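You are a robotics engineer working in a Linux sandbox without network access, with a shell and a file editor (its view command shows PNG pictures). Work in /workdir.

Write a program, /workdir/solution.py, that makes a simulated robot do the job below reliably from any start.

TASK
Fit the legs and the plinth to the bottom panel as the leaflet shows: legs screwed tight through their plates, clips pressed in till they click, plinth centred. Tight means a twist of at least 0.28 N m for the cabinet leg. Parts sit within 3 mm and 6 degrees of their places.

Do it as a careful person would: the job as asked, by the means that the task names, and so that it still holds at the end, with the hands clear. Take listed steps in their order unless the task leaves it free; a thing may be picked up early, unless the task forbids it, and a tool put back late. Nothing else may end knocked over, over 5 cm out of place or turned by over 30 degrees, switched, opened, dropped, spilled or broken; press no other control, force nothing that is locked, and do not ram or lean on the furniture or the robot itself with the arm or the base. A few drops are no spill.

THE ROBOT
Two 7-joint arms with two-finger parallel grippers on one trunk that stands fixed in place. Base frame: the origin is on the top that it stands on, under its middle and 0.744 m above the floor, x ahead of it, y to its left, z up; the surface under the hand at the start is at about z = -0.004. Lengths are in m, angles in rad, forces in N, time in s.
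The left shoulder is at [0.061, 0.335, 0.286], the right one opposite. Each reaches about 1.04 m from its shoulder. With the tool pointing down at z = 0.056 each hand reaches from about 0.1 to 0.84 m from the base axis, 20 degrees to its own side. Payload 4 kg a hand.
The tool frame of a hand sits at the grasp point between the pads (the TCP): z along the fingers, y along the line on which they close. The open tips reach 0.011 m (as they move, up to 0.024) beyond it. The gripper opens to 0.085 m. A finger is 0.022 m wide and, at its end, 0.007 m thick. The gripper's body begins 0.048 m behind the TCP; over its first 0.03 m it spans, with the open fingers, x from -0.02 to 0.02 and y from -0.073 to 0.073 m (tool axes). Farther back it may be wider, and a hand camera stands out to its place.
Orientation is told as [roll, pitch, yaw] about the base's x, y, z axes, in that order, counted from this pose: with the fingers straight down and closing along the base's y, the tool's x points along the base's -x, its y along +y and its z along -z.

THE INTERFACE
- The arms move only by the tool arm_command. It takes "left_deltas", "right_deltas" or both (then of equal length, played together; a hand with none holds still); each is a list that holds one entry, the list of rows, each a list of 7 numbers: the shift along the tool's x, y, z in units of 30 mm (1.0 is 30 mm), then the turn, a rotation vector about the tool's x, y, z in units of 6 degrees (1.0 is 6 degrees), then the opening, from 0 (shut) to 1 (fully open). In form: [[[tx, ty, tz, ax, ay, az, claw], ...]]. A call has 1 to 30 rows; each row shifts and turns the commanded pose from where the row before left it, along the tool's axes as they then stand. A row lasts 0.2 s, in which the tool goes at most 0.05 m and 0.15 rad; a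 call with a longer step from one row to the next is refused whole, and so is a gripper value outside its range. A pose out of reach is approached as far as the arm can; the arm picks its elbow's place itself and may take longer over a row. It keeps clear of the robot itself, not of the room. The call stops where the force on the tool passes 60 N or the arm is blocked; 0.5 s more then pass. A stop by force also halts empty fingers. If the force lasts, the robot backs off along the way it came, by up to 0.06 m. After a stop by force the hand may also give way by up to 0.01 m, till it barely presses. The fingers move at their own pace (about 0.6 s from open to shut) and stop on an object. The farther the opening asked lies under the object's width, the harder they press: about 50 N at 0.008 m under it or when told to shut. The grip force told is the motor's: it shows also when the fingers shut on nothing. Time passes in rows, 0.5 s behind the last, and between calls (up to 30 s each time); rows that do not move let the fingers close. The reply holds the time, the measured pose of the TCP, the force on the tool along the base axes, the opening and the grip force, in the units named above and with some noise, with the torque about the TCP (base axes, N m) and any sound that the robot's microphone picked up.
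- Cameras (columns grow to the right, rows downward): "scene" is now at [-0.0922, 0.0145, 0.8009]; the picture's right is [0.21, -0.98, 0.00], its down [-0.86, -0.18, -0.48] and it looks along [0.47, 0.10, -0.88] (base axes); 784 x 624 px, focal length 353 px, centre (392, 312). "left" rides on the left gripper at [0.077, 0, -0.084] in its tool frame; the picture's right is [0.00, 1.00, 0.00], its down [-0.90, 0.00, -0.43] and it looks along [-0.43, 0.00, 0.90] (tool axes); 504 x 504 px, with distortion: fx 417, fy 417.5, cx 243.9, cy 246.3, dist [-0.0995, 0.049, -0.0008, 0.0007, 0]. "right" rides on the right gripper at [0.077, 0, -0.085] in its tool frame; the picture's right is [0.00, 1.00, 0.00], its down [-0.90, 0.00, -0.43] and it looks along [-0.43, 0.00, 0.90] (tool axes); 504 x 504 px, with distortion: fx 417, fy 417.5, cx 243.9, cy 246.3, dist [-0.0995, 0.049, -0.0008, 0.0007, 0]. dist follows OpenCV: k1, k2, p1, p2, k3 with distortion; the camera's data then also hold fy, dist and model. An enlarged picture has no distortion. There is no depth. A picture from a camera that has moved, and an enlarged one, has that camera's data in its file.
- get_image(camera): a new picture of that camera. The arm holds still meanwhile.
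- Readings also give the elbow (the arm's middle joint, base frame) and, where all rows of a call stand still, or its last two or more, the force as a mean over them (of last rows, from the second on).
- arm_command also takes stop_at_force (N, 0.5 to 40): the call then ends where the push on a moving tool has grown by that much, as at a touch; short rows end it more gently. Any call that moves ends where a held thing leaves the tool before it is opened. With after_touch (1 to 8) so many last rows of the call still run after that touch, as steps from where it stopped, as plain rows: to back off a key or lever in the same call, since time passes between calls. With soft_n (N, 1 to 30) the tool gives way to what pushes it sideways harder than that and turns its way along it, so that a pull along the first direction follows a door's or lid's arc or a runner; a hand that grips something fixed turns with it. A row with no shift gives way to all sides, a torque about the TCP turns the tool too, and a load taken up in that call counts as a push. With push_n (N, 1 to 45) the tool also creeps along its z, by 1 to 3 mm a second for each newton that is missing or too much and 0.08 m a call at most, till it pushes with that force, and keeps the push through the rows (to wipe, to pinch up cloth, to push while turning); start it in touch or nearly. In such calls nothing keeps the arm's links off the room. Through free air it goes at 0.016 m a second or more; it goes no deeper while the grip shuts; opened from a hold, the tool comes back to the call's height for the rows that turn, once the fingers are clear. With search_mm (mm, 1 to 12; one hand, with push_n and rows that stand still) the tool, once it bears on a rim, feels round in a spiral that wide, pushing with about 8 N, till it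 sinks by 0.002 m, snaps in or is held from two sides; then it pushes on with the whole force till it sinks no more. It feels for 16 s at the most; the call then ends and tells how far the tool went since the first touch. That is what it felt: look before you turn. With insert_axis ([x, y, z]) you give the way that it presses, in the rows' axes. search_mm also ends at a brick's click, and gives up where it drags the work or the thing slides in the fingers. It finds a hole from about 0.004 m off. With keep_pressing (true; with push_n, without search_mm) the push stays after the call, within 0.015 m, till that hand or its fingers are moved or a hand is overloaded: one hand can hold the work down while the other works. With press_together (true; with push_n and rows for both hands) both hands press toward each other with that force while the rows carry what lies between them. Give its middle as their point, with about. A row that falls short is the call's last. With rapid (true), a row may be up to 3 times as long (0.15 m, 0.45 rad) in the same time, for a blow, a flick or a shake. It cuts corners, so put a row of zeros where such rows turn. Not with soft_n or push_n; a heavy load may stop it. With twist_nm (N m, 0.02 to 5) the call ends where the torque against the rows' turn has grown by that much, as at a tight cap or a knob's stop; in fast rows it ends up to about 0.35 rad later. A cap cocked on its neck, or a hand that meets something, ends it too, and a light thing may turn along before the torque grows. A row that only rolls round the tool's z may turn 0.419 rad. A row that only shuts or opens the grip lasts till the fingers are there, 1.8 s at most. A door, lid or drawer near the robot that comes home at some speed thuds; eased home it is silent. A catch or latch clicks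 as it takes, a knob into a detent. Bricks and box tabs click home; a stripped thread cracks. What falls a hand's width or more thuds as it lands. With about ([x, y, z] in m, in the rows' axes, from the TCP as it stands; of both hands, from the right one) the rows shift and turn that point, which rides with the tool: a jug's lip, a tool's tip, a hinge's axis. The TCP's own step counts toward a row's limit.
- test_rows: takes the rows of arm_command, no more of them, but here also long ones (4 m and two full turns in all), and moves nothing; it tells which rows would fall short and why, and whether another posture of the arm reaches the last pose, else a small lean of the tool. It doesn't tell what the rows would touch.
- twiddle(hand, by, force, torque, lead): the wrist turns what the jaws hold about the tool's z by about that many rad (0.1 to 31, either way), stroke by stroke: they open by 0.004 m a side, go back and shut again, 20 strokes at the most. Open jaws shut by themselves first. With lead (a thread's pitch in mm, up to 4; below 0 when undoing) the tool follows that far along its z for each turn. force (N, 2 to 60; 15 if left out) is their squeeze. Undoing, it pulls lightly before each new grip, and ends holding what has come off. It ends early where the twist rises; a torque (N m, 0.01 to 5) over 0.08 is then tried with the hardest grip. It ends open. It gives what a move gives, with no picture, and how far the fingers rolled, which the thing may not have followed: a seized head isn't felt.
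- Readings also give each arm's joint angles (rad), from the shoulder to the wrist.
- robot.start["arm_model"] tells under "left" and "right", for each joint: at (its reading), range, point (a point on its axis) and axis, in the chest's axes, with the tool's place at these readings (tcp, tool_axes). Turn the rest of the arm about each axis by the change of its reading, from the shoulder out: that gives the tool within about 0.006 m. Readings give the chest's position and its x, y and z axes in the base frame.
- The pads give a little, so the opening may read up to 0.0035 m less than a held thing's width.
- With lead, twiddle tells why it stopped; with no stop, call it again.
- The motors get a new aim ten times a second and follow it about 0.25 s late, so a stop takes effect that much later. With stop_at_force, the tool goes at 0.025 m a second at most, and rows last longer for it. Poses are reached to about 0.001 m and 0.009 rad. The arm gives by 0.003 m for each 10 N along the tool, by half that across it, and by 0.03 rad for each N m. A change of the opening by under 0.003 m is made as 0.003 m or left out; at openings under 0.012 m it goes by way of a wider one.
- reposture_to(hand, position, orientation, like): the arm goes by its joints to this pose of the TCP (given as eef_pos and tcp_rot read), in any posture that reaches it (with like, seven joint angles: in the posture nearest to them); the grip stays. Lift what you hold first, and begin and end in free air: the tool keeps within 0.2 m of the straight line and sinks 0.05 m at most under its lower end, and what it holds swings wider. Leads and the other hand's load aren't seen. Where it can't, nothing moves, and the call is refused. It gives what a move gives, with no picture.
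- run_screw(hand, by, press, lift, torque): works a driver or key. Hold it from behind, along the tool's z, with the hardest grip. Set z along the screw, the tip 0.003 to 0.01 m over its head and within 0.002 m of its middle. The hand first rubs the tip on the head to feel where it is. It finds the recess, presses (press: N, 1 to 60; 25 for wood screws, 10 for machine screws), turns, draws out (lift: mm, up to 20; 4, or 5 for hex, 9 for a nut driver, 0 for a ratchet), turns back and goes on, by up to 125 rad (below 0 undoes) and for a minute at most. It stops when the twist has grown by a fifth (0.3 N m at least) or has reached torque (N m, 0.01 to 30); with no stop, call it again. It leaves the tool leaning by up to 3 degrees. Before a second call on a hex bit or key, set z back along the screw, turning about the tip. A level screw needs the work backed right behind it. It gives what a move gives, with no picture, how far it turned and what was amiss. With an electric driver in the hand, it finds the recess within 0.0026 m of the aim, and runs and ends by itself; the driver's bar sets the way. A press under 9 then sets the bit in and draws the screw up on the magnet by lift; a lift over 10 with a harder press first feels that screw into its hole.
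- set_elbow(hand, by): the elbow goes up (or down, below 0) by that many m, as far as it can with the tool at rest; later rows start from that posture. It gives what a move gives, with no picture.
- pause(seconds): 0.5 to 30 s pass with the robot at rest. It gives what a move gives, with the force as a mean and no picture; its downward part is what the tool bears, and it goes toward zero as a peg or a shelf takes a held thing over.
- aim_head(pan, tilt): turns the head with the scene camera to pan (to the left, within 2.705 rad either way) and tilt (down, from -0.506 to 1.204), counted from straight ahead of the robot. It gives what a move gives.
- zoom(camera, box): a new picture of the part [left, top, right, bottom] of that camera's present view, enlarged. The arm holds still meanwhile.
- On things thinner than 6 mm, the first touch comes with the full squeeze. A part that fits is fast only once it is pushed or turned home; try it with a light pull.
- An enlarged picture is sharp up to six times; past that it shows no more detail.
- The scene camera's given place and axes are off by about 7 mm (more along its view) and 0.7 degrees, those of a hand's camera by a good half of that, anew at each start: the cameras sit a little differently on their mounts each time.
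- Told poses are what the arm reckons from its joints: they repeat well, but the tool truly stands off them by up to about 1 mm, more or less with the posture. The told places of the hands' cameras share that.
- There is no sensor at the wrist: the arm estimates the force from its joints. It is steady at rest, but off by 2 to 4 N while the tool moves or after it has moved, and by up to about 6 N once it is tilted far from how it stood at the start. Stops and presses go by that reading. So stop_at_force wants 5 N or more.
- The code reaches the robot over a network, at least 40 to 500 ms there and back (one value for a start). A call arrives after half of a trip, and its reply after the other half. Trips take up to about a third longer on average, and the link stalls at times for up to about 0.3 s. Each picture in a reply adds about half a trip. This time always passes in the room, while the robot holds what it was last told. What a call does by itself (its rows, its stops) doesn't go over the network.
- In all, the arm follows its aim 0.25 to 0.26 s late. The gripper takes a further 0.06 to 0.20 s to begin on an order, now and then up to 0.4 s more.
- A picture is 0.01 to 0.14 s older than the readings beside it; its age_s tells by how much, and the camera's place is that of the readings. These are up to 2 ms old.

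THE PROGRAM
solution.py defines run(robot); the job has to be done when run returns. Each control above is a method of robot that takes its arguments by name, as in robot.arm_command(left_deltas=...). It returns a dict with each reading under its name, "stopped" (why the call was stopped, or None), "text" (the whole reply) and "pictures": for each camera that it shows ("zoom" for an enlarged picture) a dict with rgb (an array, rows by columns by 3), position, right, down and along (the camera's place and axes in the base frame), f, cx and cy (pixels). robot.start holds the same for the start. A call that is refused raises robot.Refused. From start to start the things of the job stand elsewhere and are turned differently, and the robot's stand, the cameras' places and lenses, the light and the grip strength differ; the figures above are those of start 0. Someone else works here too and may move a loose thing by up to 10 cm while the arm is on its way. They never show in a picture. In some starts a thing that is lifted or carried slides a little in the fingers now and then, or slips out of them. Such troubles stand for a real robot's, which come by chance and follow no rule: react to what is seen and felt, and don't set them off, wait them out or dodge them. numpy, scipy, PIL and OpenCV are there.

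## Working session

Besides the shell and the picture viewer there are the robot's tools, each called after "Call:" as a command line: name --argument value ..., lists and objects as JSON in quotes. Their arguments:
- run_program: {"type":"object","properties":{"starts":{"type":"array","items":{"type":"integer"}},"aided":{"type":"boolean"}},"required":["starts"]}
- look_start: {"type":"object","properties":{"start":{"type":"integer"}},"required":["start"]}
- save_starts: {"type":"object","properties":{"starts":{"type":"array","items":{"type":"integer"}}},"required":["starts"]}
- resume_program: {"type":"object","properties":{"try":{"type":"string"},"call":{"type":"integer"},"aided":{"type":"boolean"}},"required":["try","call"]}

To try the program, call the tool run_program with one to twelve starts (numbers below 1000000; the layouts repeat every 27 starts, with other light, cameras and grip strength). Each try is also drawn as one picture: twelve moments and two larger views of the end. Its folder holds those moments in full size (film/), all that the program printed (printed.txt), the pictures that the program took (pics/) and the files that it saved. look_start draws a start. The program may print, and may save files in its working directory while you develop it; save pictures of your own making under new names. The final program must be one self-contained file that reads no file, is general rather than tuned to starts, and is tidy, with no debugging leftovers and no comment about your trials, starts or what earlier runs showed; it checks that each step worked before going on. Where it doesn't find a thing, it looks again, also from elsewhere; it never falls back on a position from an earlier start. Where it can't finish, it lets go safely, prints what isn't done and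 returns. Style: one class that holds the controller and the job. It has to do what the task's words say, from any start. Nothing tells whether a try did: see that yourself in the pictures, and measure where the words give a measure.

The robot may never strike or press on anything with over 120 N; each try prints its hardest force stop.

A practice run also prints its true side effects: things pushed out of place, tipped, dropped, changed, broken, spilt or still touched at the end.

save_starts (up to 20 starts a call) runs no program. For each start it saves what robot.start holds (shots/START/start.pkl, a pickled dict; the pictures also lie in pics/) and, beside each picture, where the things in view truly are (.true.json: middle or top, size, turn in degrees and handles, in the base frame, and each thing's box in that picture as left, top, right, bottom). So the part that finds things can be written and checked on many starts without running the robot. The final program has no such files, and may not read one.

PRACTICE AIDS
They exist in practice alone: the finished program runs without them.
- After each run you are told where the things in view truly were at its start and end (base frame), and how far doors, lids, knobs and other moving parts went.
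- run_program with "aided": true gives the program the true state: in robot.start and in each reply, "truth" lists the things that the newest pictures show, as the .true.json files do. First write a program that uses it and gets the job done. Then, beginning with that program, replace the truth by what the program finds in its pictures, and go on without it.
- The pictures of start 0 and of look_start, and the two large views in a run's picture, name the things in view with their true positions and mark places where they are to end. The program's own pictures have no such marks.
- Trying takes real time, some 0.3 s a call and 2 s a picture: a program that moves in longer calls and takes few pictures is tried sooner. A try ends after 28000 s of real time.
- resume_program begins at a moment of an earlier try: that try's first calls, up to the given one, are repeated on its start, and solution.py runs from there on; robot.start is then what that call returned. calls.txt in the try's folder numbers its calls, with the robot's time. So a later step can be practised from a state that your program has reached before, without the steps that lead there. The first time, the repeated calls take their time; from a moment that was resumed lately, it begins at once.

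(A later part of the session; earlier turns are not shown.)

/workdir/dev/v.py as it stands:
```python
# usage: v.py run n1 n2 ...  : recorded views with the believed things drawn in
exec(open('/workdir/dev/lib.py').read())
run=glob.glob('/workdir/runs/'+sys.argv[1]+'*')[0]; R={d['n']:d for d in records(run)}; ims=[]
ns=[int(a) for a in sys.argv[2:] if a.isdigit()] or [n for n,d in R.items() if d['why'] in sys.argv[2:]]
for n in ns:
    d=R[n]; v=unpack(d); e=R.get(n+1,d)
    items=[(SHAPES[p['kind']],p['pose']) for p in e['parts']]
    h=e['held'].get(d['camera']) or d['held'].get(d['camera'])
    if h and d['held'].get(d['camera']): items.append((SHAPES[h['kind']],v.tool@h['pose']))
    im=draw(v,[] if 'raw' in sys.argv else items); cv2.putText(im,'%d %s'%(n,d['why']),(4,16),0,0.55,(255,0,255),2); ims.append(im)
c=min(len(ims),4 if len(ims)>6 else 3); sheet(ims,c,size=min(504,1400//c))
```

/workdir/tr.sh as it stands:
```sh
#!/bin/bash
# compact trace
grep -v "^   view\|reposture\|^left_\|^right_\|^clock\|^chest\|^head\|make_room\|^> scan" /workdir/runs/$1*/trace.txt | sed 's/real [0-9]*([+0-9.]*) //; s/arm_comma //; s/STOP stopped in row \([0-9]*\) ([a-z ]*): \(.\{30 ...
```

View /workdir/runs/020_start2/film.png

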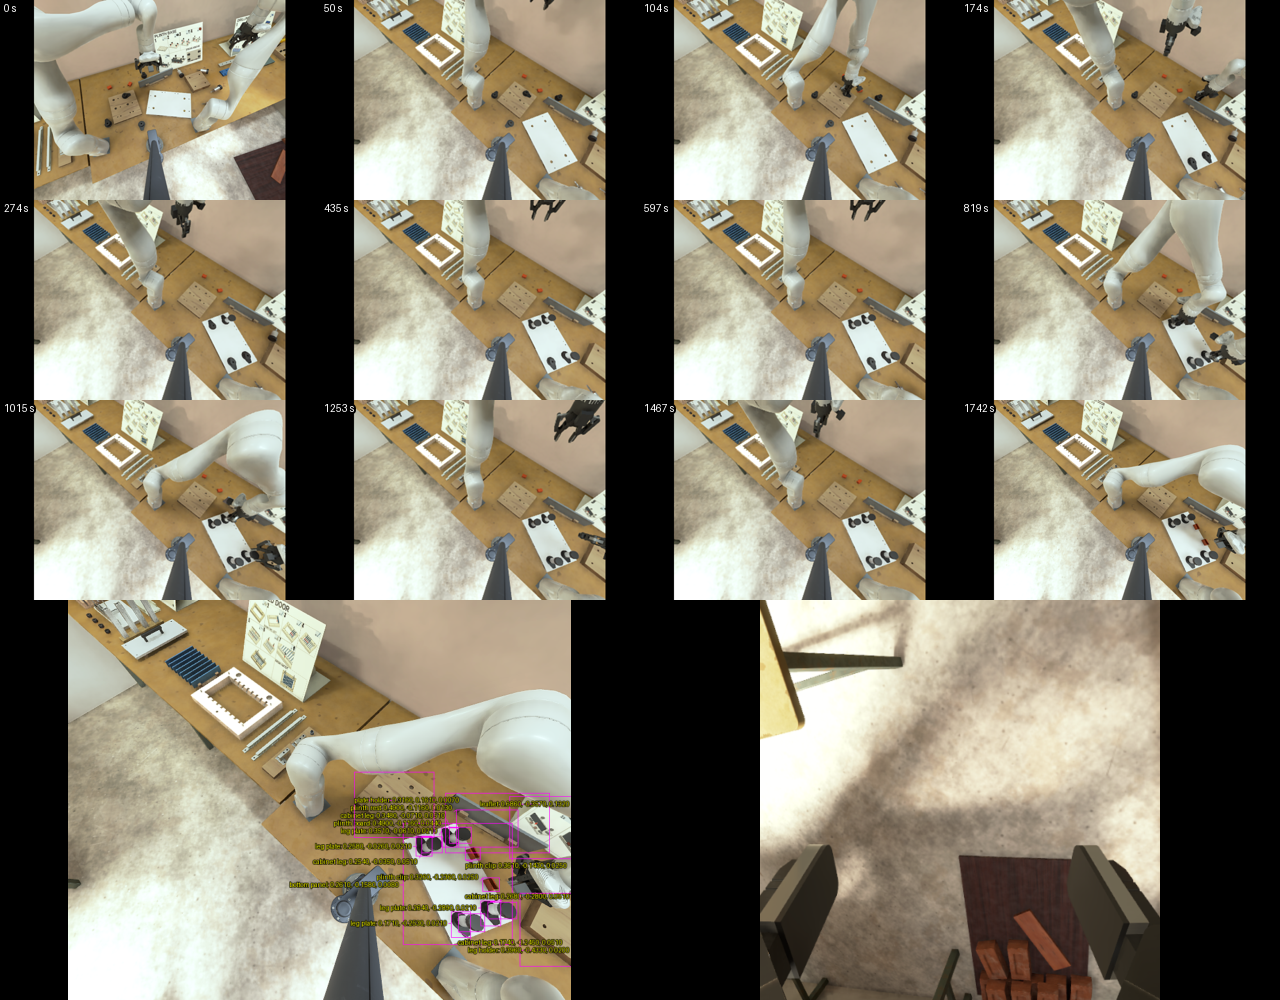

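```bash
cd /workdir && for s in 2 9 12 23; do echo == $s; grep -B1 "before grasp" runs/020_start$s/trace.txt | grep -v "^--" | paste - - | awk '{print $2,$3,$NF}' | awk '{printf "%s%s:%s ", $1, substr($2,1,1), $3}'; echo; done
```

```text
== 2
36l:0.76 37l:0.77 45l:0.53 46l:0.51 54r:0.66 55r:0.65 63r:0.60 64r:0.50 75r:0.42 76r:0.45 84l:0.52 85l:0.46 93r:0.55 94r:0.54 104r:0.53 105r:0.49 110r:0.43 111r:0.39 116r:0.37 117r:0.34 122r:0.50 123r:0.46 128r:0.46 129r:0.34 140r:0.51 141r:0.43 146r:0.48 147r:0.41 152r:0.45 153r:0.42 158r:0.41 159r:0.37 164r:0.39 165r:0.41 170r:0.00 180r:0.44 181r:0.38 189r:0.35 193r:0.42 197l:0.44 198l:0.42 199r:0.45 200r:0.42 204l:0.38 208r:0.50 209r:0.47 210l:0.39 211l:0.37 215r:0.54 216r:0.50 217l:0.46 218l:0.42 222l:0.40 223l:0.39 224r:0.30 228l:0.39 229l:0.40 230r:0.52 231r:0.52 241l:0.60 242l:0.51 247r:0.37 251r:0.48 252r:0.43 260l:0.54 261l:0.51 266r:0.34 267r:0.62 302r:0.47 303r:0.45 313l:0.38 
== 9
36l:0.63 37l:0.60 45r:0.43 46r:0.42 54l:0.53 55l:0.50 63l:0.66 64l:0.61 75r:0.53 76r:0.52 84r:0.49 85r:0.47 93l:0.63 94l:0.63 102l:0.11 106l:0.11 110l:0.11 114l:0.13 118l:0.14 122l:0.11 126l:0.13 130l:0.14 134l:0.12 138l:0.23 139l:0.18 151r:0.38 155l:0.43 159r:0.41 160r:0.38 164l:0.43 165l:0.43 166r:0.39 167r:0.40 171r:0.38 172r:0.34 176l:0.47 177l:0.44 178r:0.44 179r:0.44 183r:0.40 184r:0.39 185l:0.46 186l:0.43 190r:0.40 191r:0.39 192l:0.48 193l:0.48 200r:0.62 201r:0.59 206l:0.60 207l:0.58 212r:0.59 213r:0.59 218l:0.67 219l:0.61 224l:0.66 225l:0.63 260l:0.61 261l:0.62 266l:0.62 267l:0.58 277l:0.58 278l:0.53 283l:0.56 284l:0.55 289l:0.54 290l:0.51 295l:0.63 296l:0.60 301l:0.56 302l:0.53 
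== 12
33r:0.56 34r:0.50 42r:0.49 43r:0.45 51l:0.52 52l:0.46 60l:0.49 61l:0.43 72r:0.64 73r:0.61 81r:0.42 82r:0.39 90r:0.62 91r:0.55 99r:0.44 100r:0.41 108l:0.38 112l:0.35 116r:0.34 120r:0.44 121r:0.45 122l:0.43 123l:0.44 127l:0.46 128l:0.46 129r:0.08 133l:0.41 134l:0.36 138r:0.37 139r:0.33 140l:0.39 141l:0.39 145l:0.48 146l:0.46 147r:0.31 148r:0.27 152l:0.45 153l:0.42 154r:0.50 155r:0.33 162l:0.51 163l:0.47 168r:0.59 169r:0.60 183r:0.65 184r:0.62 189l:0.36 190l:0.52 
== 23
39l:0.52 40l:0.51 48l:0.62 49l:0.57 57l:0.76 58l:0.73 66l:0.58 67l:0.55 78l:0.59 79l:0.52 84r:0.44 85r:0.40 93l:0.43 94l:0.44 104l:0.64 105l:0.57 113l:0.48 114l:0.43 119l:0.50 120l:0.46 128r:0.29 132r:0.36 136l:0.46 137l:0.47 138r:0.38 139r:0.40 143l:0.37 147r:0.45 148r:0.42 149l:0.37 150l:0.40 154r:0.44 155r:0.41 156l:0.46 157l:0.45 161l:0.38 162l:0.36 163r:0.39 164r:0.38 171l:0.55 172l:0.51 
```

```bash
cd /workdir && ./tr.sh 020_start2 230 | awk '/CHECKPOINT 553/,/CHECKPOINT 659/'
```

```text
/workdir/runs/020_start2/trace.txt:CHECKPOINT 553 leg
/workdir/runs/020_start2/trace.txt:> advance leg
/workdir/runs/020_start2/trace.txt:> tighten ('leg', array([ 0.343, -0.074,  0.041]))
/workdir/runs/020_start2/trace.txt:twist 1.5 left 1.2 p=(0.0 0.0 65.5) r=(0.0 0.0 0.0) hold p=(-8.7 0.0 67.3) r=(0.0 -40.0 0.0) 0.22400000000000006
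/workdir/runs/020_start2/trace.txt:   #557 t=729.3(+1.0) r p [0.2753, -0.2877, 0.1831] F [0.4, 0.2, -0.6] T [-0.11, -0.11, 0.16] w 0.0552 0.0   
/workdir/runs/020_start2/trace.txt:before grasp p=(-1.4 -1.1 -0.0) r=(-0.0 -0.0 0.1) 0.35
/workdir/runs/020_start2/trace.txt:FAIL tighten the leg has been moved
/workdir/runs/020_start2/trace.txt:FAIL advance the leg has been moved
/workdir/runs/020_start2/trace.txt:> recover
/workdir/runs/020_start2/trace.txt:   #561 t=737.5(+1.2) r p [0.2391, -0.1941, 0.2943] F [0.5, 0.7, -0.1] T [-0.1, 0.03, 0.06] w 0.0852 0.1   
/workdir/runs/020_start2/trace.txt:   #563 t=738.6(+1.1) r p [0.2889, -0.1938, 0.2916] F [-0.1, 0.7, -0.5] T [-0.23, -0.1, 0.02] w 0.0852 0.1   
/workdir/runs/020_start2/trace.txt:   #565 t=739.7(+1.1) r p [0.2384, -0.1445, 0.291] F [1.1, 0.0, 0.8] T [0.07, 0.08, 0.05] w 0.0852 0.1   
/workdir/runs/020_start2/trace.txt:panel p=(0.1 -0.1 0.0) r=(0.0 0.0 0.0) 0.83
/workdir/runs/020_start2/trace.txt:CHECKPOINT 566 leg
/workdir/runs/020_start2/trace.txt:> advance leg
/workdir/runs/020_start2/trace.txt:> tighten ('leg', array([ 0.249, -0.04 ,  0.041]))
/workdir/runs/020_start2/trace.txt:twist 1.5 left 1.2 p=(0.0 0.0 65.5) r=(0.0 0.0 0.0) hold p=(-6.7 0.0 68.7) r=(0.0 -30.0 0.0) 0.24530796970339155
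/workdir/runs/020_start2/trace.txt:   #570 t=752.4(+0.9) r p [0.2745, -0.2835, 0.1843] F [0.7, 0.4, 0.3] T [-0.14, 0.03, 0.17] w 0.0552 0.0   
/workdir/runs/020_start2/trace.txt:before grasp p=(-1.0 -0.8 0.0) r=(-0.0 0.0 0.0) 0.42
/workdir/runs/020_start2/trace.txt:FAIL tighten the leg has been moved
/workdir/runs/020_start2/trace.txt:FAIL advance the leg has been moved
/workdir/runs/020_start2/trace.txt:> recover
/workdir/runs/020_start2/trace.txt:   #574 t=759.7(+1.2) r p [0.2385, -0.1937, 0.2937] F [-0.1, 0.6, -0.5] T [-0.05, -0.16, 0.06] w 0.0852 0.2   
/workdir/runs/020_start2/trace.txt:   #576 t=760.8(+1.1) r p [0.2888, -0.1935, 0.2913] F [-0.7, 0.3, 0.5] T [-0.08, -0.15, 0.01] w 0.0852 0.1   
/workdir/runs/020_start2/trace.txt:   #578 t=761.9(+1.1) r p [0.2379, -0.1442, 0.2907] F [-1.1, 0.6, -0.9] T [0.06, -0.27, -0.06] w 0.0852 0.0   
/workdir/runs/020_start2/trace.txt:panel p=(-0.1 -0.1 0.1) r=(0.0 0.0 -0.0) 0.88
/workdir/runs/020_start2/trace.txt:CHECKPOINT 579 leg
/workdir/runs/020_start2/trace.txt:> advance leg
/workdir/runs/020_start2/trace.txt:> tighten ('leg', array([ 0.268, -0.285,  0.041]))
/workdir/runs/020_start2/trace.txt:twist 3.3 right 1.2 p=(-2.3 0.0 65.3) r=(0.0 -10.0 0.0) hold p=(-2.3 0.0 70.3) r=(0.0 -10.0 0.0) 0.2453079697033915
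/workdir/runs/020_start2/trace.txt:   #582 t=781.7(+1.0) l p [0.2495, -0.0387, 0.1858] F [-1.8, 0.0, 0.4] T [0.05, -0.24, 0.18] w 0.056 0.1   
/workdir/runs/020_start2/trace.txt:before grasp p=(-1.4 0.5 -0.0) r=(-0.0 0.0 0.1) 0.44
/workdir/runs/020_start2/trace.txt:   #584 t=782.6(+0.9) l p [0.2521, -0.0375, 0.1466] F [-1.5, -0.7, 1.4] T [-0.02, -0.43, 0.09] w 0.056 0.1   
/workdir/runs/020_start2/trace.txt:before grasp p=(-1.1 0.5 -0.0) r=(-0.0 0.0 -0.0) 0.42
/workdir/runs/020_start2/trace.txt:   #586 t=785.2(+2.6) l p [0.2516, -0.0375, 0.1108] F [-1.0, -0.8, 1.7] T [0.04, -0.25, 0.05] w 0.056 0.0 {'stop_at_force': 9}  
/workdir/runs/020_start2/trace.txt:   #587 t=786.9(+1.7) l p [0.2519, -0.0376, 0.1109] F [-1.5, -1.4, 2.0] T [0.31, -0.2, 0.04] w 0.0412 43.2   
/workdir/runs/020_start2/trace.txt:   #588 t=788.0(+1.1) r p [0.2697, -0.2828, 0.1816] F [-0.2, 1.1, 0.4] T [-0.16, 0.1, 0.11] w 0.0552 0.1   
/workdir/runs/020_start2/trace.txt:before grasp p=(-1.4 -0.8 -0.0) r=(-0.0 -0.0 -0.1) 0.45
/workdir/runs/020_start2/trace.txt:   #590 t=789.2(+1.2) r p [0.2713, -0.2834, 0.1411] F [0.7, 0.7, 0.7] T [-0.09, 0.13, 0.18] w 0.0552 0.1   
/workdir/runs/020_start2/trace.txt:before grasp p=(-1.3 -0.7 -0.0) r=(-0.0 0.0 -0.2) 0.42
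/workdir/runs/020_start2/trace.txt:   #592 t=791.7(+2.5) r p [0.2713, -0.2834, 0.1058] F [1.4, 0.6, 0.8] T [0.07, 0.06, 0.09] w 0.0552 0.0 {'stop_at_force': 9}  
/workdir/runs/020_start2/trace.txt:   #593 t=794.1(+2.4) r p [0.2703, -0.2814, 0.1069] F [0.9, 0.2, -0.6] T [0.02, 0.12, 0.16] w 0.0552 0.1   
/workdir/runs/020_start2/trace.txt:   #594 t=795.3(+1.2) r p [0.2702, -0.2816, 0.107] F [1.5, -0.4, 0.2] T [0.09, 0.18, 0.12] w 0.042 43.7   
/workdir/runs/020_start2/trace.txt:   #595 t=796.3(+1.0) r p [0.2704, -0.2817, 0.107] F [2.2, 0.1, -0.2] T [0.06, 0.28, 0.15] w 0.042 43.9   
/workdir/runs/020_start2/trace.txt:   #596 t=800.3(+4.0) r p [0.2709, -0.2863, 0.1064] F [-1.0, -2.6, 3.5] T [-0.18, -0.07, 0.12] w 0.042 43.7 {'twist_nm': 0.5}  
/workdir/runs/020_start2/trace.txt:stroke 2.406526780689245 0 [-0.18, -0.07, 0.12] [-0.4 -2.9  0.6] [-1.  -2.6  3.5] [-1.4  1.2  2.2] [ 0.148  0.241  0.192  2.454 -0.353  0.576 -0.684]
/workdir/runs/020_start2/trace.txt:   #597 t=801.7(+1.4) r p [0.2709, -0.2865, 0.1064] F [-0.5, 0.8, -0.2] T [-0.13, -0.14, 0.1] w 0.0556 0.1   
/workdir/runs/020_start2/trace.txt:   #598 t=805.9(+4.2) r p [0.2709, -0.281, 0.107] F [-0.6, 0.6, -0.3] T [-0.08, -0.12, 0.16] w 0.0556 0.0   
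/workdir/runs/020_start2/trace.txt:   #599 t=807.3(+1.4) r p [0.2708, -0.281, 0.1072] F [-0.5, 0.8, -0.4] T [-0.09, -0.07, 0.11] w 0.042 43.2   
/workdir/runs/020_start2/trace.txt:   #600 t=808.3(+1.0) r p [0.271, -0.2811, 0.1072] F [0.9, 1.2, 0.3] T [-0.17, 0.01, 0.11] w 0.042 43.1   
/workdir/runs/020_start2/trace.txt:   #601 t=812.3(+4.0) r p [0.2713, -0.2865, 0.1066] F [-0.7, -4.9, 3.6] T [-0.13, 0.23, 0.1] w 0.042 43.0 {'twist_nm': 0.5}  
/workdir/runs/020_start2/trace.txt:stroke 4.815053559855288 0 [-0.13, 0.23, 0.1] [ 0.  -3.1  0.8] [-0.7 -4.9  3.6] [-1.4  1.3  2. ] [ 0.134  0.241  0.18   2.452 -0.351  0.576 -0.688]
/workdir/runs/020_start2/trace.txt:   #602 t=813.7(+1.4) r p [0.2714, -0.2866, 0.1065] F [0.1, -0.4, -0.3] T [0.05, 0.09, 0.08] w 0.0552 0.1   
/workdir/runs/020_start2/trace.txt:   #603 t=817.9(+4.2) r p [0.2714, -0.2814, 0.1071] F [-0.1, -0.7, 0.1] T [0.18, -0.11, -0.02] w 0.0552 0.1   
/workdir/runs/020_start2/trace.txt:   #604 t=819.4(+1.5) r p [0.2712, -0.2815, 0.1073] F [0.6, -2.5, 1.2] T [0.18, 0.29, -0.07] w 0.0416 43.1   
/workdir/runs/020_start2/trace.txt:   #605 t=820.4(+1.0) r p [0.2714, -0.2815, 0.1072] F [0.8, -1.1, -0.5] T [0.05, 0.06, 0.1] w 0.0416 43.6   
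/workdir/runs/020_start2/trace.txt:   #606 t=824.3(+3.9) r p [0.2727, -0.2859, 0.1068] F [-1.3, -3.9, 2.2] T [-0.27, -0.04, 0.04] w 0.0416 43.6 {'twist_nm': 0.5}  
/workdir/runs/020_start2/trace.txt:stroke 7.222261670921489 0 [-0.27, -0.04, 0.04] [ 1.4 -2.5  1. ] [-1.3 -3.9  2.2] [-1.1  1.6  2. ] [ 0.126  0.241  0.168  2.45  -0.349  0.574 -0.689]
/workdir/runs/020_start2/trace.txt:   #607 t=825.5(+1.2) r p [0.2724, -0.2851, 0.1056] F [-0.1, 1.3, -0.2] T [-0.18, -0.04, 0.0] w 0.0552 0.1   
/workdir/runs/020_start2/trace.txt:   #608 t=829.7(+4.2) r p [0.2721, -0.2805, 0.1073] F [0.2, 0.7, -0.7] T [-0.11, -0.04, 0.17] w 0.0552 0.1   
/workdir/runs/020_start2/trace.txt:   #609 t=830.7(+1.0) r p [0.2721, -0.2806, 0.1074] F [0.2, 0.8, -0.1] T [-0.11, -0.1, 0.16] w 0.0416 43.3   
/workdir/runs/020_start2/trace.txt:   #610 t=831.7(+1.0) r p [0.2723, -0.2807, 0.1074] F [0.8, 0.6, -0.5] T [-0.07, -0.02, 0.1] w 0.0416 44.2   
/workdir/runs/020_start2/trace.txt:   #611 t=835.6(+3.9) r p [0.2724, -0.2863, 0.1067] F [-1.1, -3.1, 3.7] T [-0.46, 0.11, 0.05] w 0.0412 44.2 {'twist_nm': 0.5}  
/workdir/runs/020_start2/trace.txt:stroke 9.629446555089842 0 [-0.46, 0.11, 0.05] [ 1.1 -2.9  0.9] [-1.1 -3.1  3.7] [-1.4  1.5  1.9] [ 0.124  0.243  0.161  2.447 -0.339  0.578 -0.703]
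/workdir/runs/020_start2/trace.txt:   #612 t=837.2(+1.6) r p [0.2724, -0.2864, 0.1067] F [-0.7, 1.2, -0.5] T [-0.23, -0.1, 0.07] w 0.056 0.1   
/workdir/runs/020_start2/trace.txt:   #613 t=841.4(+4.2) r p [0.2731, -0.2806, 0.1071] F [0.2, 0.2, -0.8] T [-0.05, -0.02, 0.1] w 0.056 0.1   
/workdir/runs/020_start2/trace.txt:   #614 t=843.1(+1.7) r p [0.2729, -0.2808, 0.1073] F [0.1, 0.0, -0.3] T [0.07, -0.03, 0.1] w 0.0412 43.7   
/workdir/runs/020_start2/trace.txt:   #615 t=844.1(+1.0) r p [0.2731, -0.2808, 0.1072] F [0.1, 0.6, -1.0] T [-0.12, -0.04, 0.09] w 0.0412 44.3   
/workdir/runs/020_start2/trace.txt:   #616 t=848.1(+4.0) r p [0.2735, -0.2862, 0.1067] F [-0.7, -3.7, 4.2] T [-0.31, 0.22, 0.09] w 0.0412 43.9 {'twist_nm': 0.5}  
/workdir/runs/020_start2/trace.txt:stroke 12.038974032719118 0 [-0.31, 0.22, 0.09] [ 2.2 -2.8  0.9] [-0.7 -3.7  4.2] [-1.5  2.2  2.4] [ 0.115  0.244  0.154  2.445 -0.342  0.578 -0.702]
/workdir/runs/020_start2/trace.txt:   #617 t=849.1(+1.0) r p [0.2737, -0.2848, 0.1052] F [-0.7, -0.7, -0.1] T [0.08, -0.14, 0.08] w 0.056 0.0   
/workdir/runs/020_start2/trace.txt:   #618 t=853.2(+4.1) r p [0.273, -0.2802, 0.1074] F [0.6, -0.3, 0.7] T [0.12, 0.09, 0.11] w 0.056 0.1   
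/workdir/runs/020_start2/trace.txt:   #619 t=854.9(+1.7) r p [0.273, -0.2803, 0.1076] F [0.8, -0.2, 0.8] T [0.04, 0.09, 0.02] w 0.0416 43.9   
/workdir/runs/020_start2/trace.txt:   #620 t=855.9(+1.0) r p [0.2732, -0.2803, 0.1075] F [1.2, 0.1, -0.2] T [-0.03, 0.07, 0.07] w 0.0416 44.2   
/workdir/runs/020_start2/trace.txt:   #621 t=859.9(+4.0) r p [0.2741, -0.2861, 0.1071] F [-1.4, -4.7, 4.4] T [-0.01, -0.06, 0.12] w 0.0416 43.9 {'twist_nm': 0.5}  
/workdir/runs/020_start2/trace.txt:stroke 14.44184559778343 0 [-0.01, -0.06, 0.12] [ 2.8 -2.7  1.3] [-1.4 -4.7  4.4] [-1.9  2.2  2.2] [ 0.108  0.244  0.148  2.442 -0.339  0.581 -0.696]
/workdir/runs/020_start2/trace.txt:   #622 t=860.9(+1.0) r p [0.2738, -0.2846, 0.106] F [0.3, 0.0, 0.5] T [0.01, -0.04, 0.06] w 0.0552 0.1   
/workdir/runs/020_start2/trace.txt:   #623 t=865.1(+4.2) r p [0.2737, -0.2802, 0.1069] F [0.0, 0.1, 0.0] T [0.03, -0.1, 0.07] w 0.0552 0.1   
/workdir/runs/020_start2/trace.txt:   #624 t=866.5(+1.4) r p [0.2738, -0.2803, 0.1071] F [0.3, -0.2, 0.2] T [0.07, -0.07, 0.06] w 0.0416 43.9   
/workdir/runs/020_start2/trace.txt:   #625 t=867.5(+1.0) r p [0.274, -0.2803, 0.1071] F [0.3, 0.0, 0.1] T [0.04, 0.03, -0.02] w 0.0416 43.9   
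/workdir/runs/020_start2/trace.txt:   #626 t=871.9(+4.4) r p [0.275, -0.2857, 0.1069] F [-1.4, -6.0, 4.5] T [-0.02, -0.01, 0.08] w 0.0416 43.7 {'twist_nm': 0.5}  
/workdir/runs/020_start2/trace.txt:stroke 16.850053705086736 0 [-0.02, -0.01, 0.08] [ 3.7 -2.3  1.1] [-1.4 -6.   4.5] [-2.   2.4  2.3] [ 0.106  0.244  0.143  2.443 -0.339  0.574 -0.705]
/workdir/runs/020_start2/trace.txt:   #627 t=872.9(+1.0) r p [0.275, -0.2842, 0.1058] F [-0.2, 0.3, 1.0] T [-0.1, -0.1, 0.12] w 0.0552 0.0   
/workdir/runs/020_start2/trace.txt:   #628 t=877.1(+4.2) r p [0.2741, -0.2801, 0.1074] F [0.3, 0.0, -0.5] T [-0.02, -0.02, 0.02] w 0.0552 0.0   
/workdir/runs/020_start2/trace.txt:   #629 t=878.8(+1.7) r p [0.2742, -0.2801, 0.1075] F [0.4, -0.1, -0.5] T [-0.01, 0.01, 0.03] w 0.042 44.0   
/workdir/runs/020_start2/trace.txt:   #630 t=879.8(+1.0) r p [0.2744, -0.2801, 0.1075] F [0.9, 0.5, 0.3] T [-0.11, 0.14, 0.15] w 0.042 43.5   
/workdir/runs/020_start2/trace.txt:   #631 t=886.3(+6.5) r p [0.2759, -0.2834, 0.1073] F [-0.5, -4.0, 1.4] T [-0.13, -0.07, 0.11] w 0.042 43.9 {'twist_nm': 0.5}  
/workdir/runs/020_start2/trace.txt:   #632 t=891.2(+4.9) r p [0.2747, -0.2842, 0.107] F [0.5, -0.3, 0.0] T [-0.02, -0.02, -0.05] w 0.0412 41.5 {'twist_nm': 0.5} STOP 16 the torque grew by the amount 
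/workdir/runs/020_start2/trace.txt:stroke 19.118926738306477 1 [-0.02, -0.02, -0.05] [ 3.4 -0.8  1.2] [ 0.5 -0.3  0. ] [-2.2 -0.8  2. ] [ 0.103  0.257  0.115  2.421 -0.298  0.599 -0.628]
/workdir/runs/020_start2/trace.txt:   #633 t=892.4(+1.2) r p [0.2747, -0.2842, 0.107] F [1.2, 0.8, -0.4] T [-0.17, 0.2, 0.05] w 0.056 0.1   
/workdir/runs/020_start2/trace.txt:   #634 t=896.4(+4.0) r p [0.2744, -0.2802, 0.1085] F [-1.1, -0.1, -0.5] T [-0.01, -0.13, 0.11] w 0.056 0.1   
/workdir/runs/020_start2/trace.txt:   #635 t=898.1(+1.7) r p [0.2745, -0.28, 0.1085] F [0.2, -0.2, -0.4] T [0.19, 0.31, -0.05] w 0.0416 43.6   
/workdir/runs/020_start2/trace.txt:   #636 t=899.0(+0.9) r p [0.2733, -0.2799, 0.1084] F [-2.6, -0.7, -0.1] T [-0.2, -0.47, 0.47] w 0.0416 43.6   
/workdir/runs/020_start2/trace.txt:   #637 t=902.2(+3.2) r p [0.2748, -0.28, 0.1084] F [1.0, 1.1, 0.5] T [-0.5, -0.29, 0.09] w 0.0416 43.0 {'twist_nm': 0.5} STOP 9 the torque grew by the amount 
/workdir/runs/020_start2/trace.txt:stroke 19.536128249891107 2 [-0.5, -0.29, 0.09] [3.5 3.4 2.6] [1.  1.1 0.5] [-3.2 -1.6  2. ] [ 0.169  0.29  -0.222  2.365  0.248  0.658  0.36 ]
/workdir/runs/020_start2/trace.txt:   #638 t=903.2(+1.0) r p [0.274, -0.2802, 0.1085] F [1.6, 0.7, 1.0] T [-0.08, 0.15, 0.13] w 0.056 0.0   
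/workdir/runs/020_start2/trace.txt:   #639 t=905.0(+1.8) r p [0.275, -0.2819, 0.1077] F [-0.3, 0.5, 0.7] T [-0.02, -0.1, 0.06] w 0.056 0.1   
/workdir/runs/020_start2/trace.txt:leg at p=(-1.7 1.7 -7.5) r=(0.2 0.1 -72.2) 0.18408575694263726
/workdir/runs/020_start2/trace.txt:   #641 t=906.1(+1.1) r p [0.2751, -0.2817, 0.1827] F [0.8, 0.6, -1.0] T [-0.1, -0.03, 0.05] w 0.056 0.0   
/workdir/runs/020_start2/trace.txt:   #642 t=907.1(+1.0) l p [0.2537, -0.0358, 0.1105] F [-2.1, -1.3, 1.8] T [0.18, -0.41, 0.09] w 0.048 0.1   
/workdir/runs/020_start2/trace.txt:   #643 t=908.5(+1.4) l p [0.2528, -0.0353, 0.1865] F [-0.7, -1.9, 0.1] T [0.07, -0.3, 0.34] w 0.048 0.0   
/workdir/runs/020_start2/trace.txt:panel p=(1.2 -2.4 -0.0) r=(0.0 0.0 0.5) 0.49
/workdir/runs/020_start2/trace.txt:CHECKPOINT 645 leg
/workdir/runs/020_start2/trace.txt:> advance leg
/workdir/runs/020_start2/trace.txt:> tighten ('leg', array([ 0.177, -0.251,  0.041]))
/workdir/runs/020_start2/trace.txt:twist 5.9 right 1.2 p=(6.7 0.0 63.7) r=(0.0 30.0 0.0) hold p=(-8.7 0.0 67.3) r=(0.0 -40.0 0.0) 0.2453079697033914
/workdir/runs/020_start2/trace.txt:   #650 t=929.4(+1.0) l p [0.3478, -0.0662, 0.1831] F [-0.9, -0.2, 2.5] T [0.33, 0.09, 0.43] w 0.056 0.0   
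/workdir/runs/020_start2/trace.txt:before grasp p=(-2.7 0.2 -0.0) r=(-0.0 -0.0 0.1) 0.38
/workdir/runs/020_start2/trace.txt:FAIL tighten the leg has been moved
/workdir/runs/020_start2/trace.txt:FAIL advance the leg has been moved
/workdir/runs/020_start2/trace.txt:> recover
/workdir/runs/020_start2/trace.txt:   #654 t=937.5(+1.1) r p [0.2802, -0.194, 0.2936] F [-0.2, 1.1, -0.9] T [-0.11, -0.22, 0.06] w 0.0852 0.1   
/workdir/runs/020_start2/trace.txt:   #656 t=939.4(+1.9) r p [0.3046, -0.1512, 0.2919] F [-0.1, 0.3, 0.1] T [-0.04, -0.1, 0.03] w 0.0852 0.1   
/workdir/runs/020_start2/trace.txt:   #658 t=941.3(+1.9) r p [0.2375, -0.1683, 0.29] F [-1.0, 1.2, 0.3] T [-0.15, -0.19, -0.04] w 0.0852 0.0   
/workdir/runs/020_start2/trace.txt:panel p=(1.0 -1.1 -0.3) r=(-0.0 0.0 0.2) 0.89
/workdir/runs/020_start2/trace.txt:CHECKPOINT 659 leg
```

```bash
cd /workdir && sed -i 's/^grep -v/grep -hv/; s#/workdir/runs/$1\*/trace.txt#$(ls -d /workdir/runs/$1* | head -1)/trace.txt#' tr.sh && ./tr.sh 020_start2 200 | awk '/CHECKPOINT 908/,/CHECKPOINT 1151/' | grep -v "^   #.* 0\.[0-9]  *$" | head -120
```

```text
CHECKPOINT 908 clip
> advance clip
> inspect ('clip', array([0.509, 0.113, 0.008]))
seen clip p=(506.8 111.6 9.8) r=(86.6 -25.0 -25.3) 0.72 1.02 moved [-1.7469 -1.0557  2.4726]
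> plan ('clip', array([0.507, 0.112, 0.01 ]))
plan left 6.0 p=(0.0 17.4 12.0) r=(-69.3 69.3 69.3) stage
> pick ('clip', array([0.507, 0.112, 0.01 ])) 
before grasp p=(0.7 0.0 -0.2) r=(0.0 -0.0 -0.0) 0.60
before grasp p=(0.7 -0.0 0.0) r=(-0.0 -0.0 -0.0) 0.51
   #922 t=1443.9(+2.5) l p [0.5016, 0.1015, 0.0279] F [-1.7, -0.2, 2.4] T [0.13, -0.34, 0.32] w 0.048 0.1 {'stop_at_force': 9}  
   #923 t=1445.6(+1.7) l p [0.5017, 0.1014, 0.0282] F [-1.7, -0.2, 2.6] T [0.13, -0.35, 0.31] w 0.034 43.8   
   #924 t=1447.2(+1.6) l p [0.5015, 0.101, 0.1089] F [-0.7, -0.4, -0.5] T [0.1, -0.19, -0.08] w 0.034 43.3   
in hand p=(0.0 -1.4 -0.0) r=(0.2 -0.1 -0.1) 0.52
> set_down left [ 0.334  0.722 -0.     1.494  0.     0.925  1.237] 
   #927 t=1450.8(+1.4) l p [0.56, 0.157, 0.0494] F [-1.2, -0.3, -0.8] T [0.01, -0.42, 0.23] w 0.034 43.8   
   #928 t=1453.6(+2.8) l p [0.56, 0.1566, 0.0283] F [-0.1, -1.0, -0.2] T [0.22, -0.16, 0.15] w 0.034 43.4 {'stop_at_force': 6}  
CHECKPOINT 930 clip
> advance clip
> inspect ('clip', array([0.514, 0.27 , 0.011]))
seen clip p=(515.6 270.7 8.2) r=(77.0 -54.9 -51.6) 0.72 0.89 moved [ 1.9743  0.4878 -2.7387]
> plan ('clip', array([0.516, 0.271, 0.011]))
plan right 1.8 p=(-0.0 -13.4 28.0) r=(31.3 -31.3 86.0) 
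> pick ('clip', array([0.516, 0.271, 0.011])) 
before grasp p=(0.3 -0.0 -0.0) r=(-0.0 -0.2 -0.0) 0.37
FAIL pick the clip has been moved
FAIL advance the clip has been moved
> recover
CHECKPOINT 944 clip
> advance clip
> inspect ('clip', array([0.56 , 0.169, 0.009]))
seen clip p=(560.1 168.2 10.7) r=(90.3 -1.0 1.3) 0.79 0.90 moved [ 0.0216 -0.3194  1.238 ]
> plan ('clip', array([0.56 , 0.168, 0.011]))
plan right 2.1 p=(0.0 16.0 25.4) r=(-39.0 39.0 83.7) 
> pick ('clip', array([0.56 , 0.168, 0.011])) 
before grasp p=(0.5 -0.0 1.3) r=(-0.0 -0.5 0.0) 0.48
before grasp p=(0.5 -0.0 1.6) r=(-0.0 -0.6 0.0) 0.43
   #959 t=1500.2(+2.5) r p [0.5606, 0.1413, 0.0267] F [1.2, -0.2, -0.9] T [0.09, -0.05, 0.2] w 0.048 0.1 {'stop_at_force': 9}  
   #960 t=1501.9(+1.7) r p [0.5606, 0.1418, 0.0267] F [0.8, 0.0, -0.9] T [0.06, -0.11, 0.12] w 0.034 43.6   
   #961 t=1503.3(+1.4) r p [0.5602, 0.1408, 0.1065] F [-1.3, 0.5, -1.6] T [0.18, -0.3, -0.14] w 0.034 43.6   
in hand p=(-0.2 -1.5 -1.1) r=(-1.0 0.5 -1.1) 0.75
> insert 
in hand p=(-0.0 -0.2 -0.4) r=(-0.0 0.3 -0.1) 0.85
panel p=(-0.3 -3.1 -0.0) r=(-0.0 -0.0 -0.4) 0.54
   #967 t=1518.5(+1.9) r p [0.343, -0.2438, 0.0566] F [0.5, 0.8, -0.5] T [-0.08, 0.0, 0.2] w 0.034 43.8   
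   #968 t=1519.3(+0.8) r p [0.3433, -0.2431, 0.0563] F [0.2, 0.6, -0.2] T [-0.16, -0.2, 0.17] w 0.034 44.1   
   #969 t=1522.2(+2.9) r p [0.3424, -0.2432, 0.0433] F [-1.1, -0.2, 2.3] T [-0.06, -0.26, -0.01] w 0.034 43.3 {'stop_at_force': 7} STOP 10 the force on the tool changed 
SHORT [-0.4675  0.4781 -0.7329]
in hand p=(-0.0 -0.5 -0.5) r=(-0.8 0.1 -0.1) 0.79
off p=(-0.4 -1.0 -1.3) r=(-0.6 0.4 0.1)
CHECKPOINT 972 clip
> advance clip
> inspect ('clip', array([0.516, 0.271, 0.011]))
seen clip p=(515.6 270.7 9.8) r=(77.8 -54.7 -51.9) 0.75 0.93 moved [-0.0099 -0.0707 -1.3491]
> plan ('clip', array([0.516, 0.271, 0.011]))
plan left 6.7 p=(0.0 17.1 9.0) r=(-76.6 76.6 64.3) stage
> pick ('clip', array([0.516, 0.271, 0.011])) 
before grasp p=(0.5 -0.0 0.4) r=(-0.0 -0.2 0.0) 0.54
before grasp p=(0.6 -0.0 0.3) r=(-0.0 -0.2 0.0) 0.51
   #984 t=1541.9(+2.5) l p [0.5069, 0.267, 0.0284] F [-2.6, 0.7, 1.4] T [-0.05, -0.25, 0.29] w 0.048 0.1 {'stop_at_force': 9}  
   #985 t=1543.1(+1.2) l p [0.5068, 0.2668, 0.0284] F [-2.6, 0.5, 1.4] T [-0.05, -0.31, 0.2] w 0.034 43.4   
   #986 t=1544.5(+1.4) l p [0.5067, 0.2664, 0.1085] F [-1.6, -0.8, 0.1] T [0.09, -0.24, 0.0] w 0.034 44.1   
in hand p=(-0.1 -1.7 -0.6) r=(-0.8 -0.8 -0.3) 0.61
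> set_down left [-0.033  0.652 -0.     1.662 -0.185  0.929  2.246] 
   #989 t=1549.1(+2.2) l p [0.5201, 0.2989, 0.0502] F [-2.7, 0.1, 0.7] T [-0.03, -0.58, 0.31] w 0.034 44.0   
   #990 t=1552.8(+3.7) l p [0.5199, 0.2988, 0.0286] F [-2.1, -0.4, 3.6] T [0.05, -0.29, 0.16] w 0.034 43.6 {'stop_at_force': 6}  
CHECKPOINT 992 clip
> advance clip
> inspect ('clip', array([0.525, 0.307, 0.008]))
seen clip p=(525.0 307.0 9.7) r=(88.1 -23.1 -22.3) 0.77 0.95 moved [ 0.4284 -0.3495  1.386 ]
> plan ('clip', array([0.525, 0.307, 0.011]))
plan right 3.0 p=(-0.0 -8.3 34.9) r=(15.7 -15.7 89.0) 
> pick ('clip', array([0.525, 0.307, 0.011])) 
before grasp p=(0.4 -0.0 0.2) r=(-0.0 -0.1 -0.0) 0.34
before grasp p=(0.2 -0.0 1.0) r=(0.0 0.1 0.0) 0.62
   #1007 t=1578.7(+2.6) r p [0.5078, 0.2766, 0.0211] F [-0.7, 0.9, 2.8] T [-0.17, 0.06, -0.12] w 0.048 0.1 {'stop_at_force': 9}  
   #1008 t=1580.5(+1.8) r p [0.5079, 0.2765, 0.0213] F [-0.1, 1.8, 1.4] T [0.23, -0.17, -0.22] w 0.034 43.2   
   #1009 t=1581.9(+1.4) r p [0.5068, 0.2758, 0.0991] F [-0.8, 0.7, -1.3] T [0.17, -0.1, -0.2] w 0.034 42.9   
in hand p=(0.2 -0.1 -0.4) r=(-0.1 0.3 -0.0) 0.38
> insert 
in hand p=(0.3 0.1 0.0) r=(-0.3 -0.0 -0.0) 0.40
panel p=(0.6 1.1 0.0) r=(0.0 -0.0 0.4) 0.68
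   #1015 t=1592.0(+1.9) r p [0.37, -0.1469, 0.0639] F [-1.0, 1.1, 1.3] T [-0.19, -0.29, 0.24] w 0.034 43.8   
   #1016 t=1592.7(+0.7) r p [0.37, -0.1468, 0.0638] F [0.1, 0.3, 1.1] T [-0.05, -0.19, 0.15] w 0.034 43.3   
   #1017 t=1595.0(+2.3) r p [0.3704, -0.1468, 0.0576] F [-0.3, 0.4, 1.3] T [-0.09, -0.18, 0.13] w 0.034 43.8 {'stop_at_force': 7} STOP 9 the force on the tool changed 
SHORT [0.0625 0.0957 5.533 ]
in hand p=(0.0 -0.2 0.1) r=(-0.1 -0.0 0.1) 0.40
off p=(0.3 -0.3 5.6) r=(-0.2 -0.2 -0.3)
   #1019 t=1596.0(+1.0) r p [0.3701, -0.1466, 0.0636] F [0.1, 0.9, 0.0] T [-0.14, -0.2, 0.12] w 0.034 43.9   
in hand p=(-0.0 -0.1 0.0) r=(-0.1 0.1 0.1) 0.42
   #1021 t=1596.9(+0.9) r p [0.3702, -0.1466, 0.0646] F [0.2, -0.1, 0.1] T [-0.11, -0.1, 0.06] w 0.034 43.4   
   #1022 t=1597.7(+0.8) r p [0.371, -0.1474, 0.0633] F [-0.2, -0.2, 0.4] T [-0.06, -0.21, 0.02] w 0.034 43.5   
   #1023 t=1599.9(+2.2) r p [0.3703, -0.1473, 0.0573] F [0.1, -0.6, 1.4] T [0.02, -0.04, 0.14] w 0.034 44.1 {'stop_at_force': 7} STOP 8 the force on the tool changed 
SHORT [ 0.1539 -0.4186  5.4082]
in hand p=(0.0 -0.1 0.1) r=(0.0 -0.0 -0.0) 0.43
off p=(-0.2 -0.2 5.5) r=(0.4 -0.1 -0.3)
   #1025 t=1600.8(+0.9) r p [0.3699, -0.1472, 0.0637] F [-0.2, 0.4, 0.8] T [-0.14, -0.25, 0.0] w 0.034 43.8   
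in hand p=(0.0 -0.0 0.0) r=(-0.1 -0.0 -0.0) 0.42
   #1027 t=1601.7(+0.9) r p [0.3706, -0.1456, 0.0638] F [0.2, 0.6, 0.5] T [-0.09, -0.05, 0.09] w 0.034 43.0   
   #1028 t=1602.5(+0.8) r p [0.3707, -0.1456, 0.0636] F [0.6, 1.0, 0.6] T [-0.1, -0.04, 0.15] w 0.034 43.7   
   #1029 t=1604.8(+2.3) r p [0.3705, -0.1453, 0.0573] F [1.0, 0.7, 1.1] T [-0.04, 0.02, 0.27] w 0.034 43.9 {'stop_at_force': 7} STOP 8 the force on the tool changed 
SHORT [-0.0778  0.1473  5.5078]
in hand p=(-0.0 -0.1 0.0) r=(-0.0 0.1 0.1) 0.42
off p=(1.7 -0.1 5.5) r=(-0.3 -0.0 -0.2)
   #1031 t=1605.7(+0.9) r p [0.3701, -0.1451, 0.0643] F [1.2, 0.9, -0.2] T [-0.15, 0.06, 0.06] w 0.034 43.1   
in hand p=(0.0 -0.0 0.0) r=(0.0 0.0 -0.1) 0.42
   #1033 t=1606.6(+0.9) r p [0.3693, -0.1461, 0.0628] F [1.6, 0.4, -0.2] T [-0.08, 0.09, 0.1] w 0.034 43.0   
   #1034 t=1607.4(+0.8) r p [0.3691, -0.1455, 0.0639] F [0.9, 1.1, -0.2] T [-0.15, -0.06, 0.14] w 0.034 43.2   
   #1035 t=1609.8(+2.4) r p [0.3697, -0.1454, 0.0574] F [0.9, -0.9, -0.4] T [0.14, 0.1, 0.07] w 0.034 43.2 {'stop_at_force': 7} STOP 9 the force on the tool changed 
SHORT [0.6787 0.2872 5.6634]
in hand p=(0.0 0.0 0.0) r=(0.0 -0.0 0.0) 0.42
off p=(1.2 0.9 5.7) r=(0.3 0.1 0.1)
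   #1037 t=1610.7(+0.9) r p [0.3694, -0.1452, 0.0635] F [0.3, 0.2, -1.4] T [-0.06, 0.03, 0.03] w 0.034 43.6   
in hand p=(-0.0 0.0 -0.0) r=(0.0 0.0 0.1) 0.42
   #1039 t=1611.8(+1.1) r p [0.3685, -0.1467, 0.0632] F [-1.2, 1.5, 0.4] T [-0.1, -0.27, 0.21] w 0.034 43.2   
   #1040 t=1612.5(+0.7) r p [0.3687, -0.1485, 0.0645] F [-0.3, -0.1, 0.9] T [0.05, -0.14, 0.09] w 0.034 43.1   
   #1041 t=1614.8(+2.3) r p [0.3685, -0.1468, 0.0574] F [-0.3, -0.6, 0.8] T [0.22, -0.19, 0.2] w 0.034 43.6 {'stop_at_force': 7} STOP 8 the force on the tool changed 
SHORT [-0.003   0.2788  5.6652]
in hand p=(0.0 0.0 -0.0) r=(-0.0 0.0 0.1) 0.43
off p=(-0.6 1.3 5.6) r=(-0.2 0.2 0.3)
   #1043 t=1615.7(+0.9) r p [0.3685, -0.147, 0.0634] F [-0.6, -0.6, 0.9] T [0.1, -0.2, 0.08] w 0.034 43.5   
```

```bash
cd /workdir && python3 dev/v.py 020_start2 247 266 267 268 269 271 && cp tmp/a.png tmp/b.png; python3 dev/v.py 020_start9 102 138 151 226 228 230
```

```text
Traceback (most recent call last):
  File "/workdir/dev/v.py", line 6, in <module>
    d=R[n]; v=unpack(d); e=R.get(n+1,d)
      ~^^^
KeyError: 247
```

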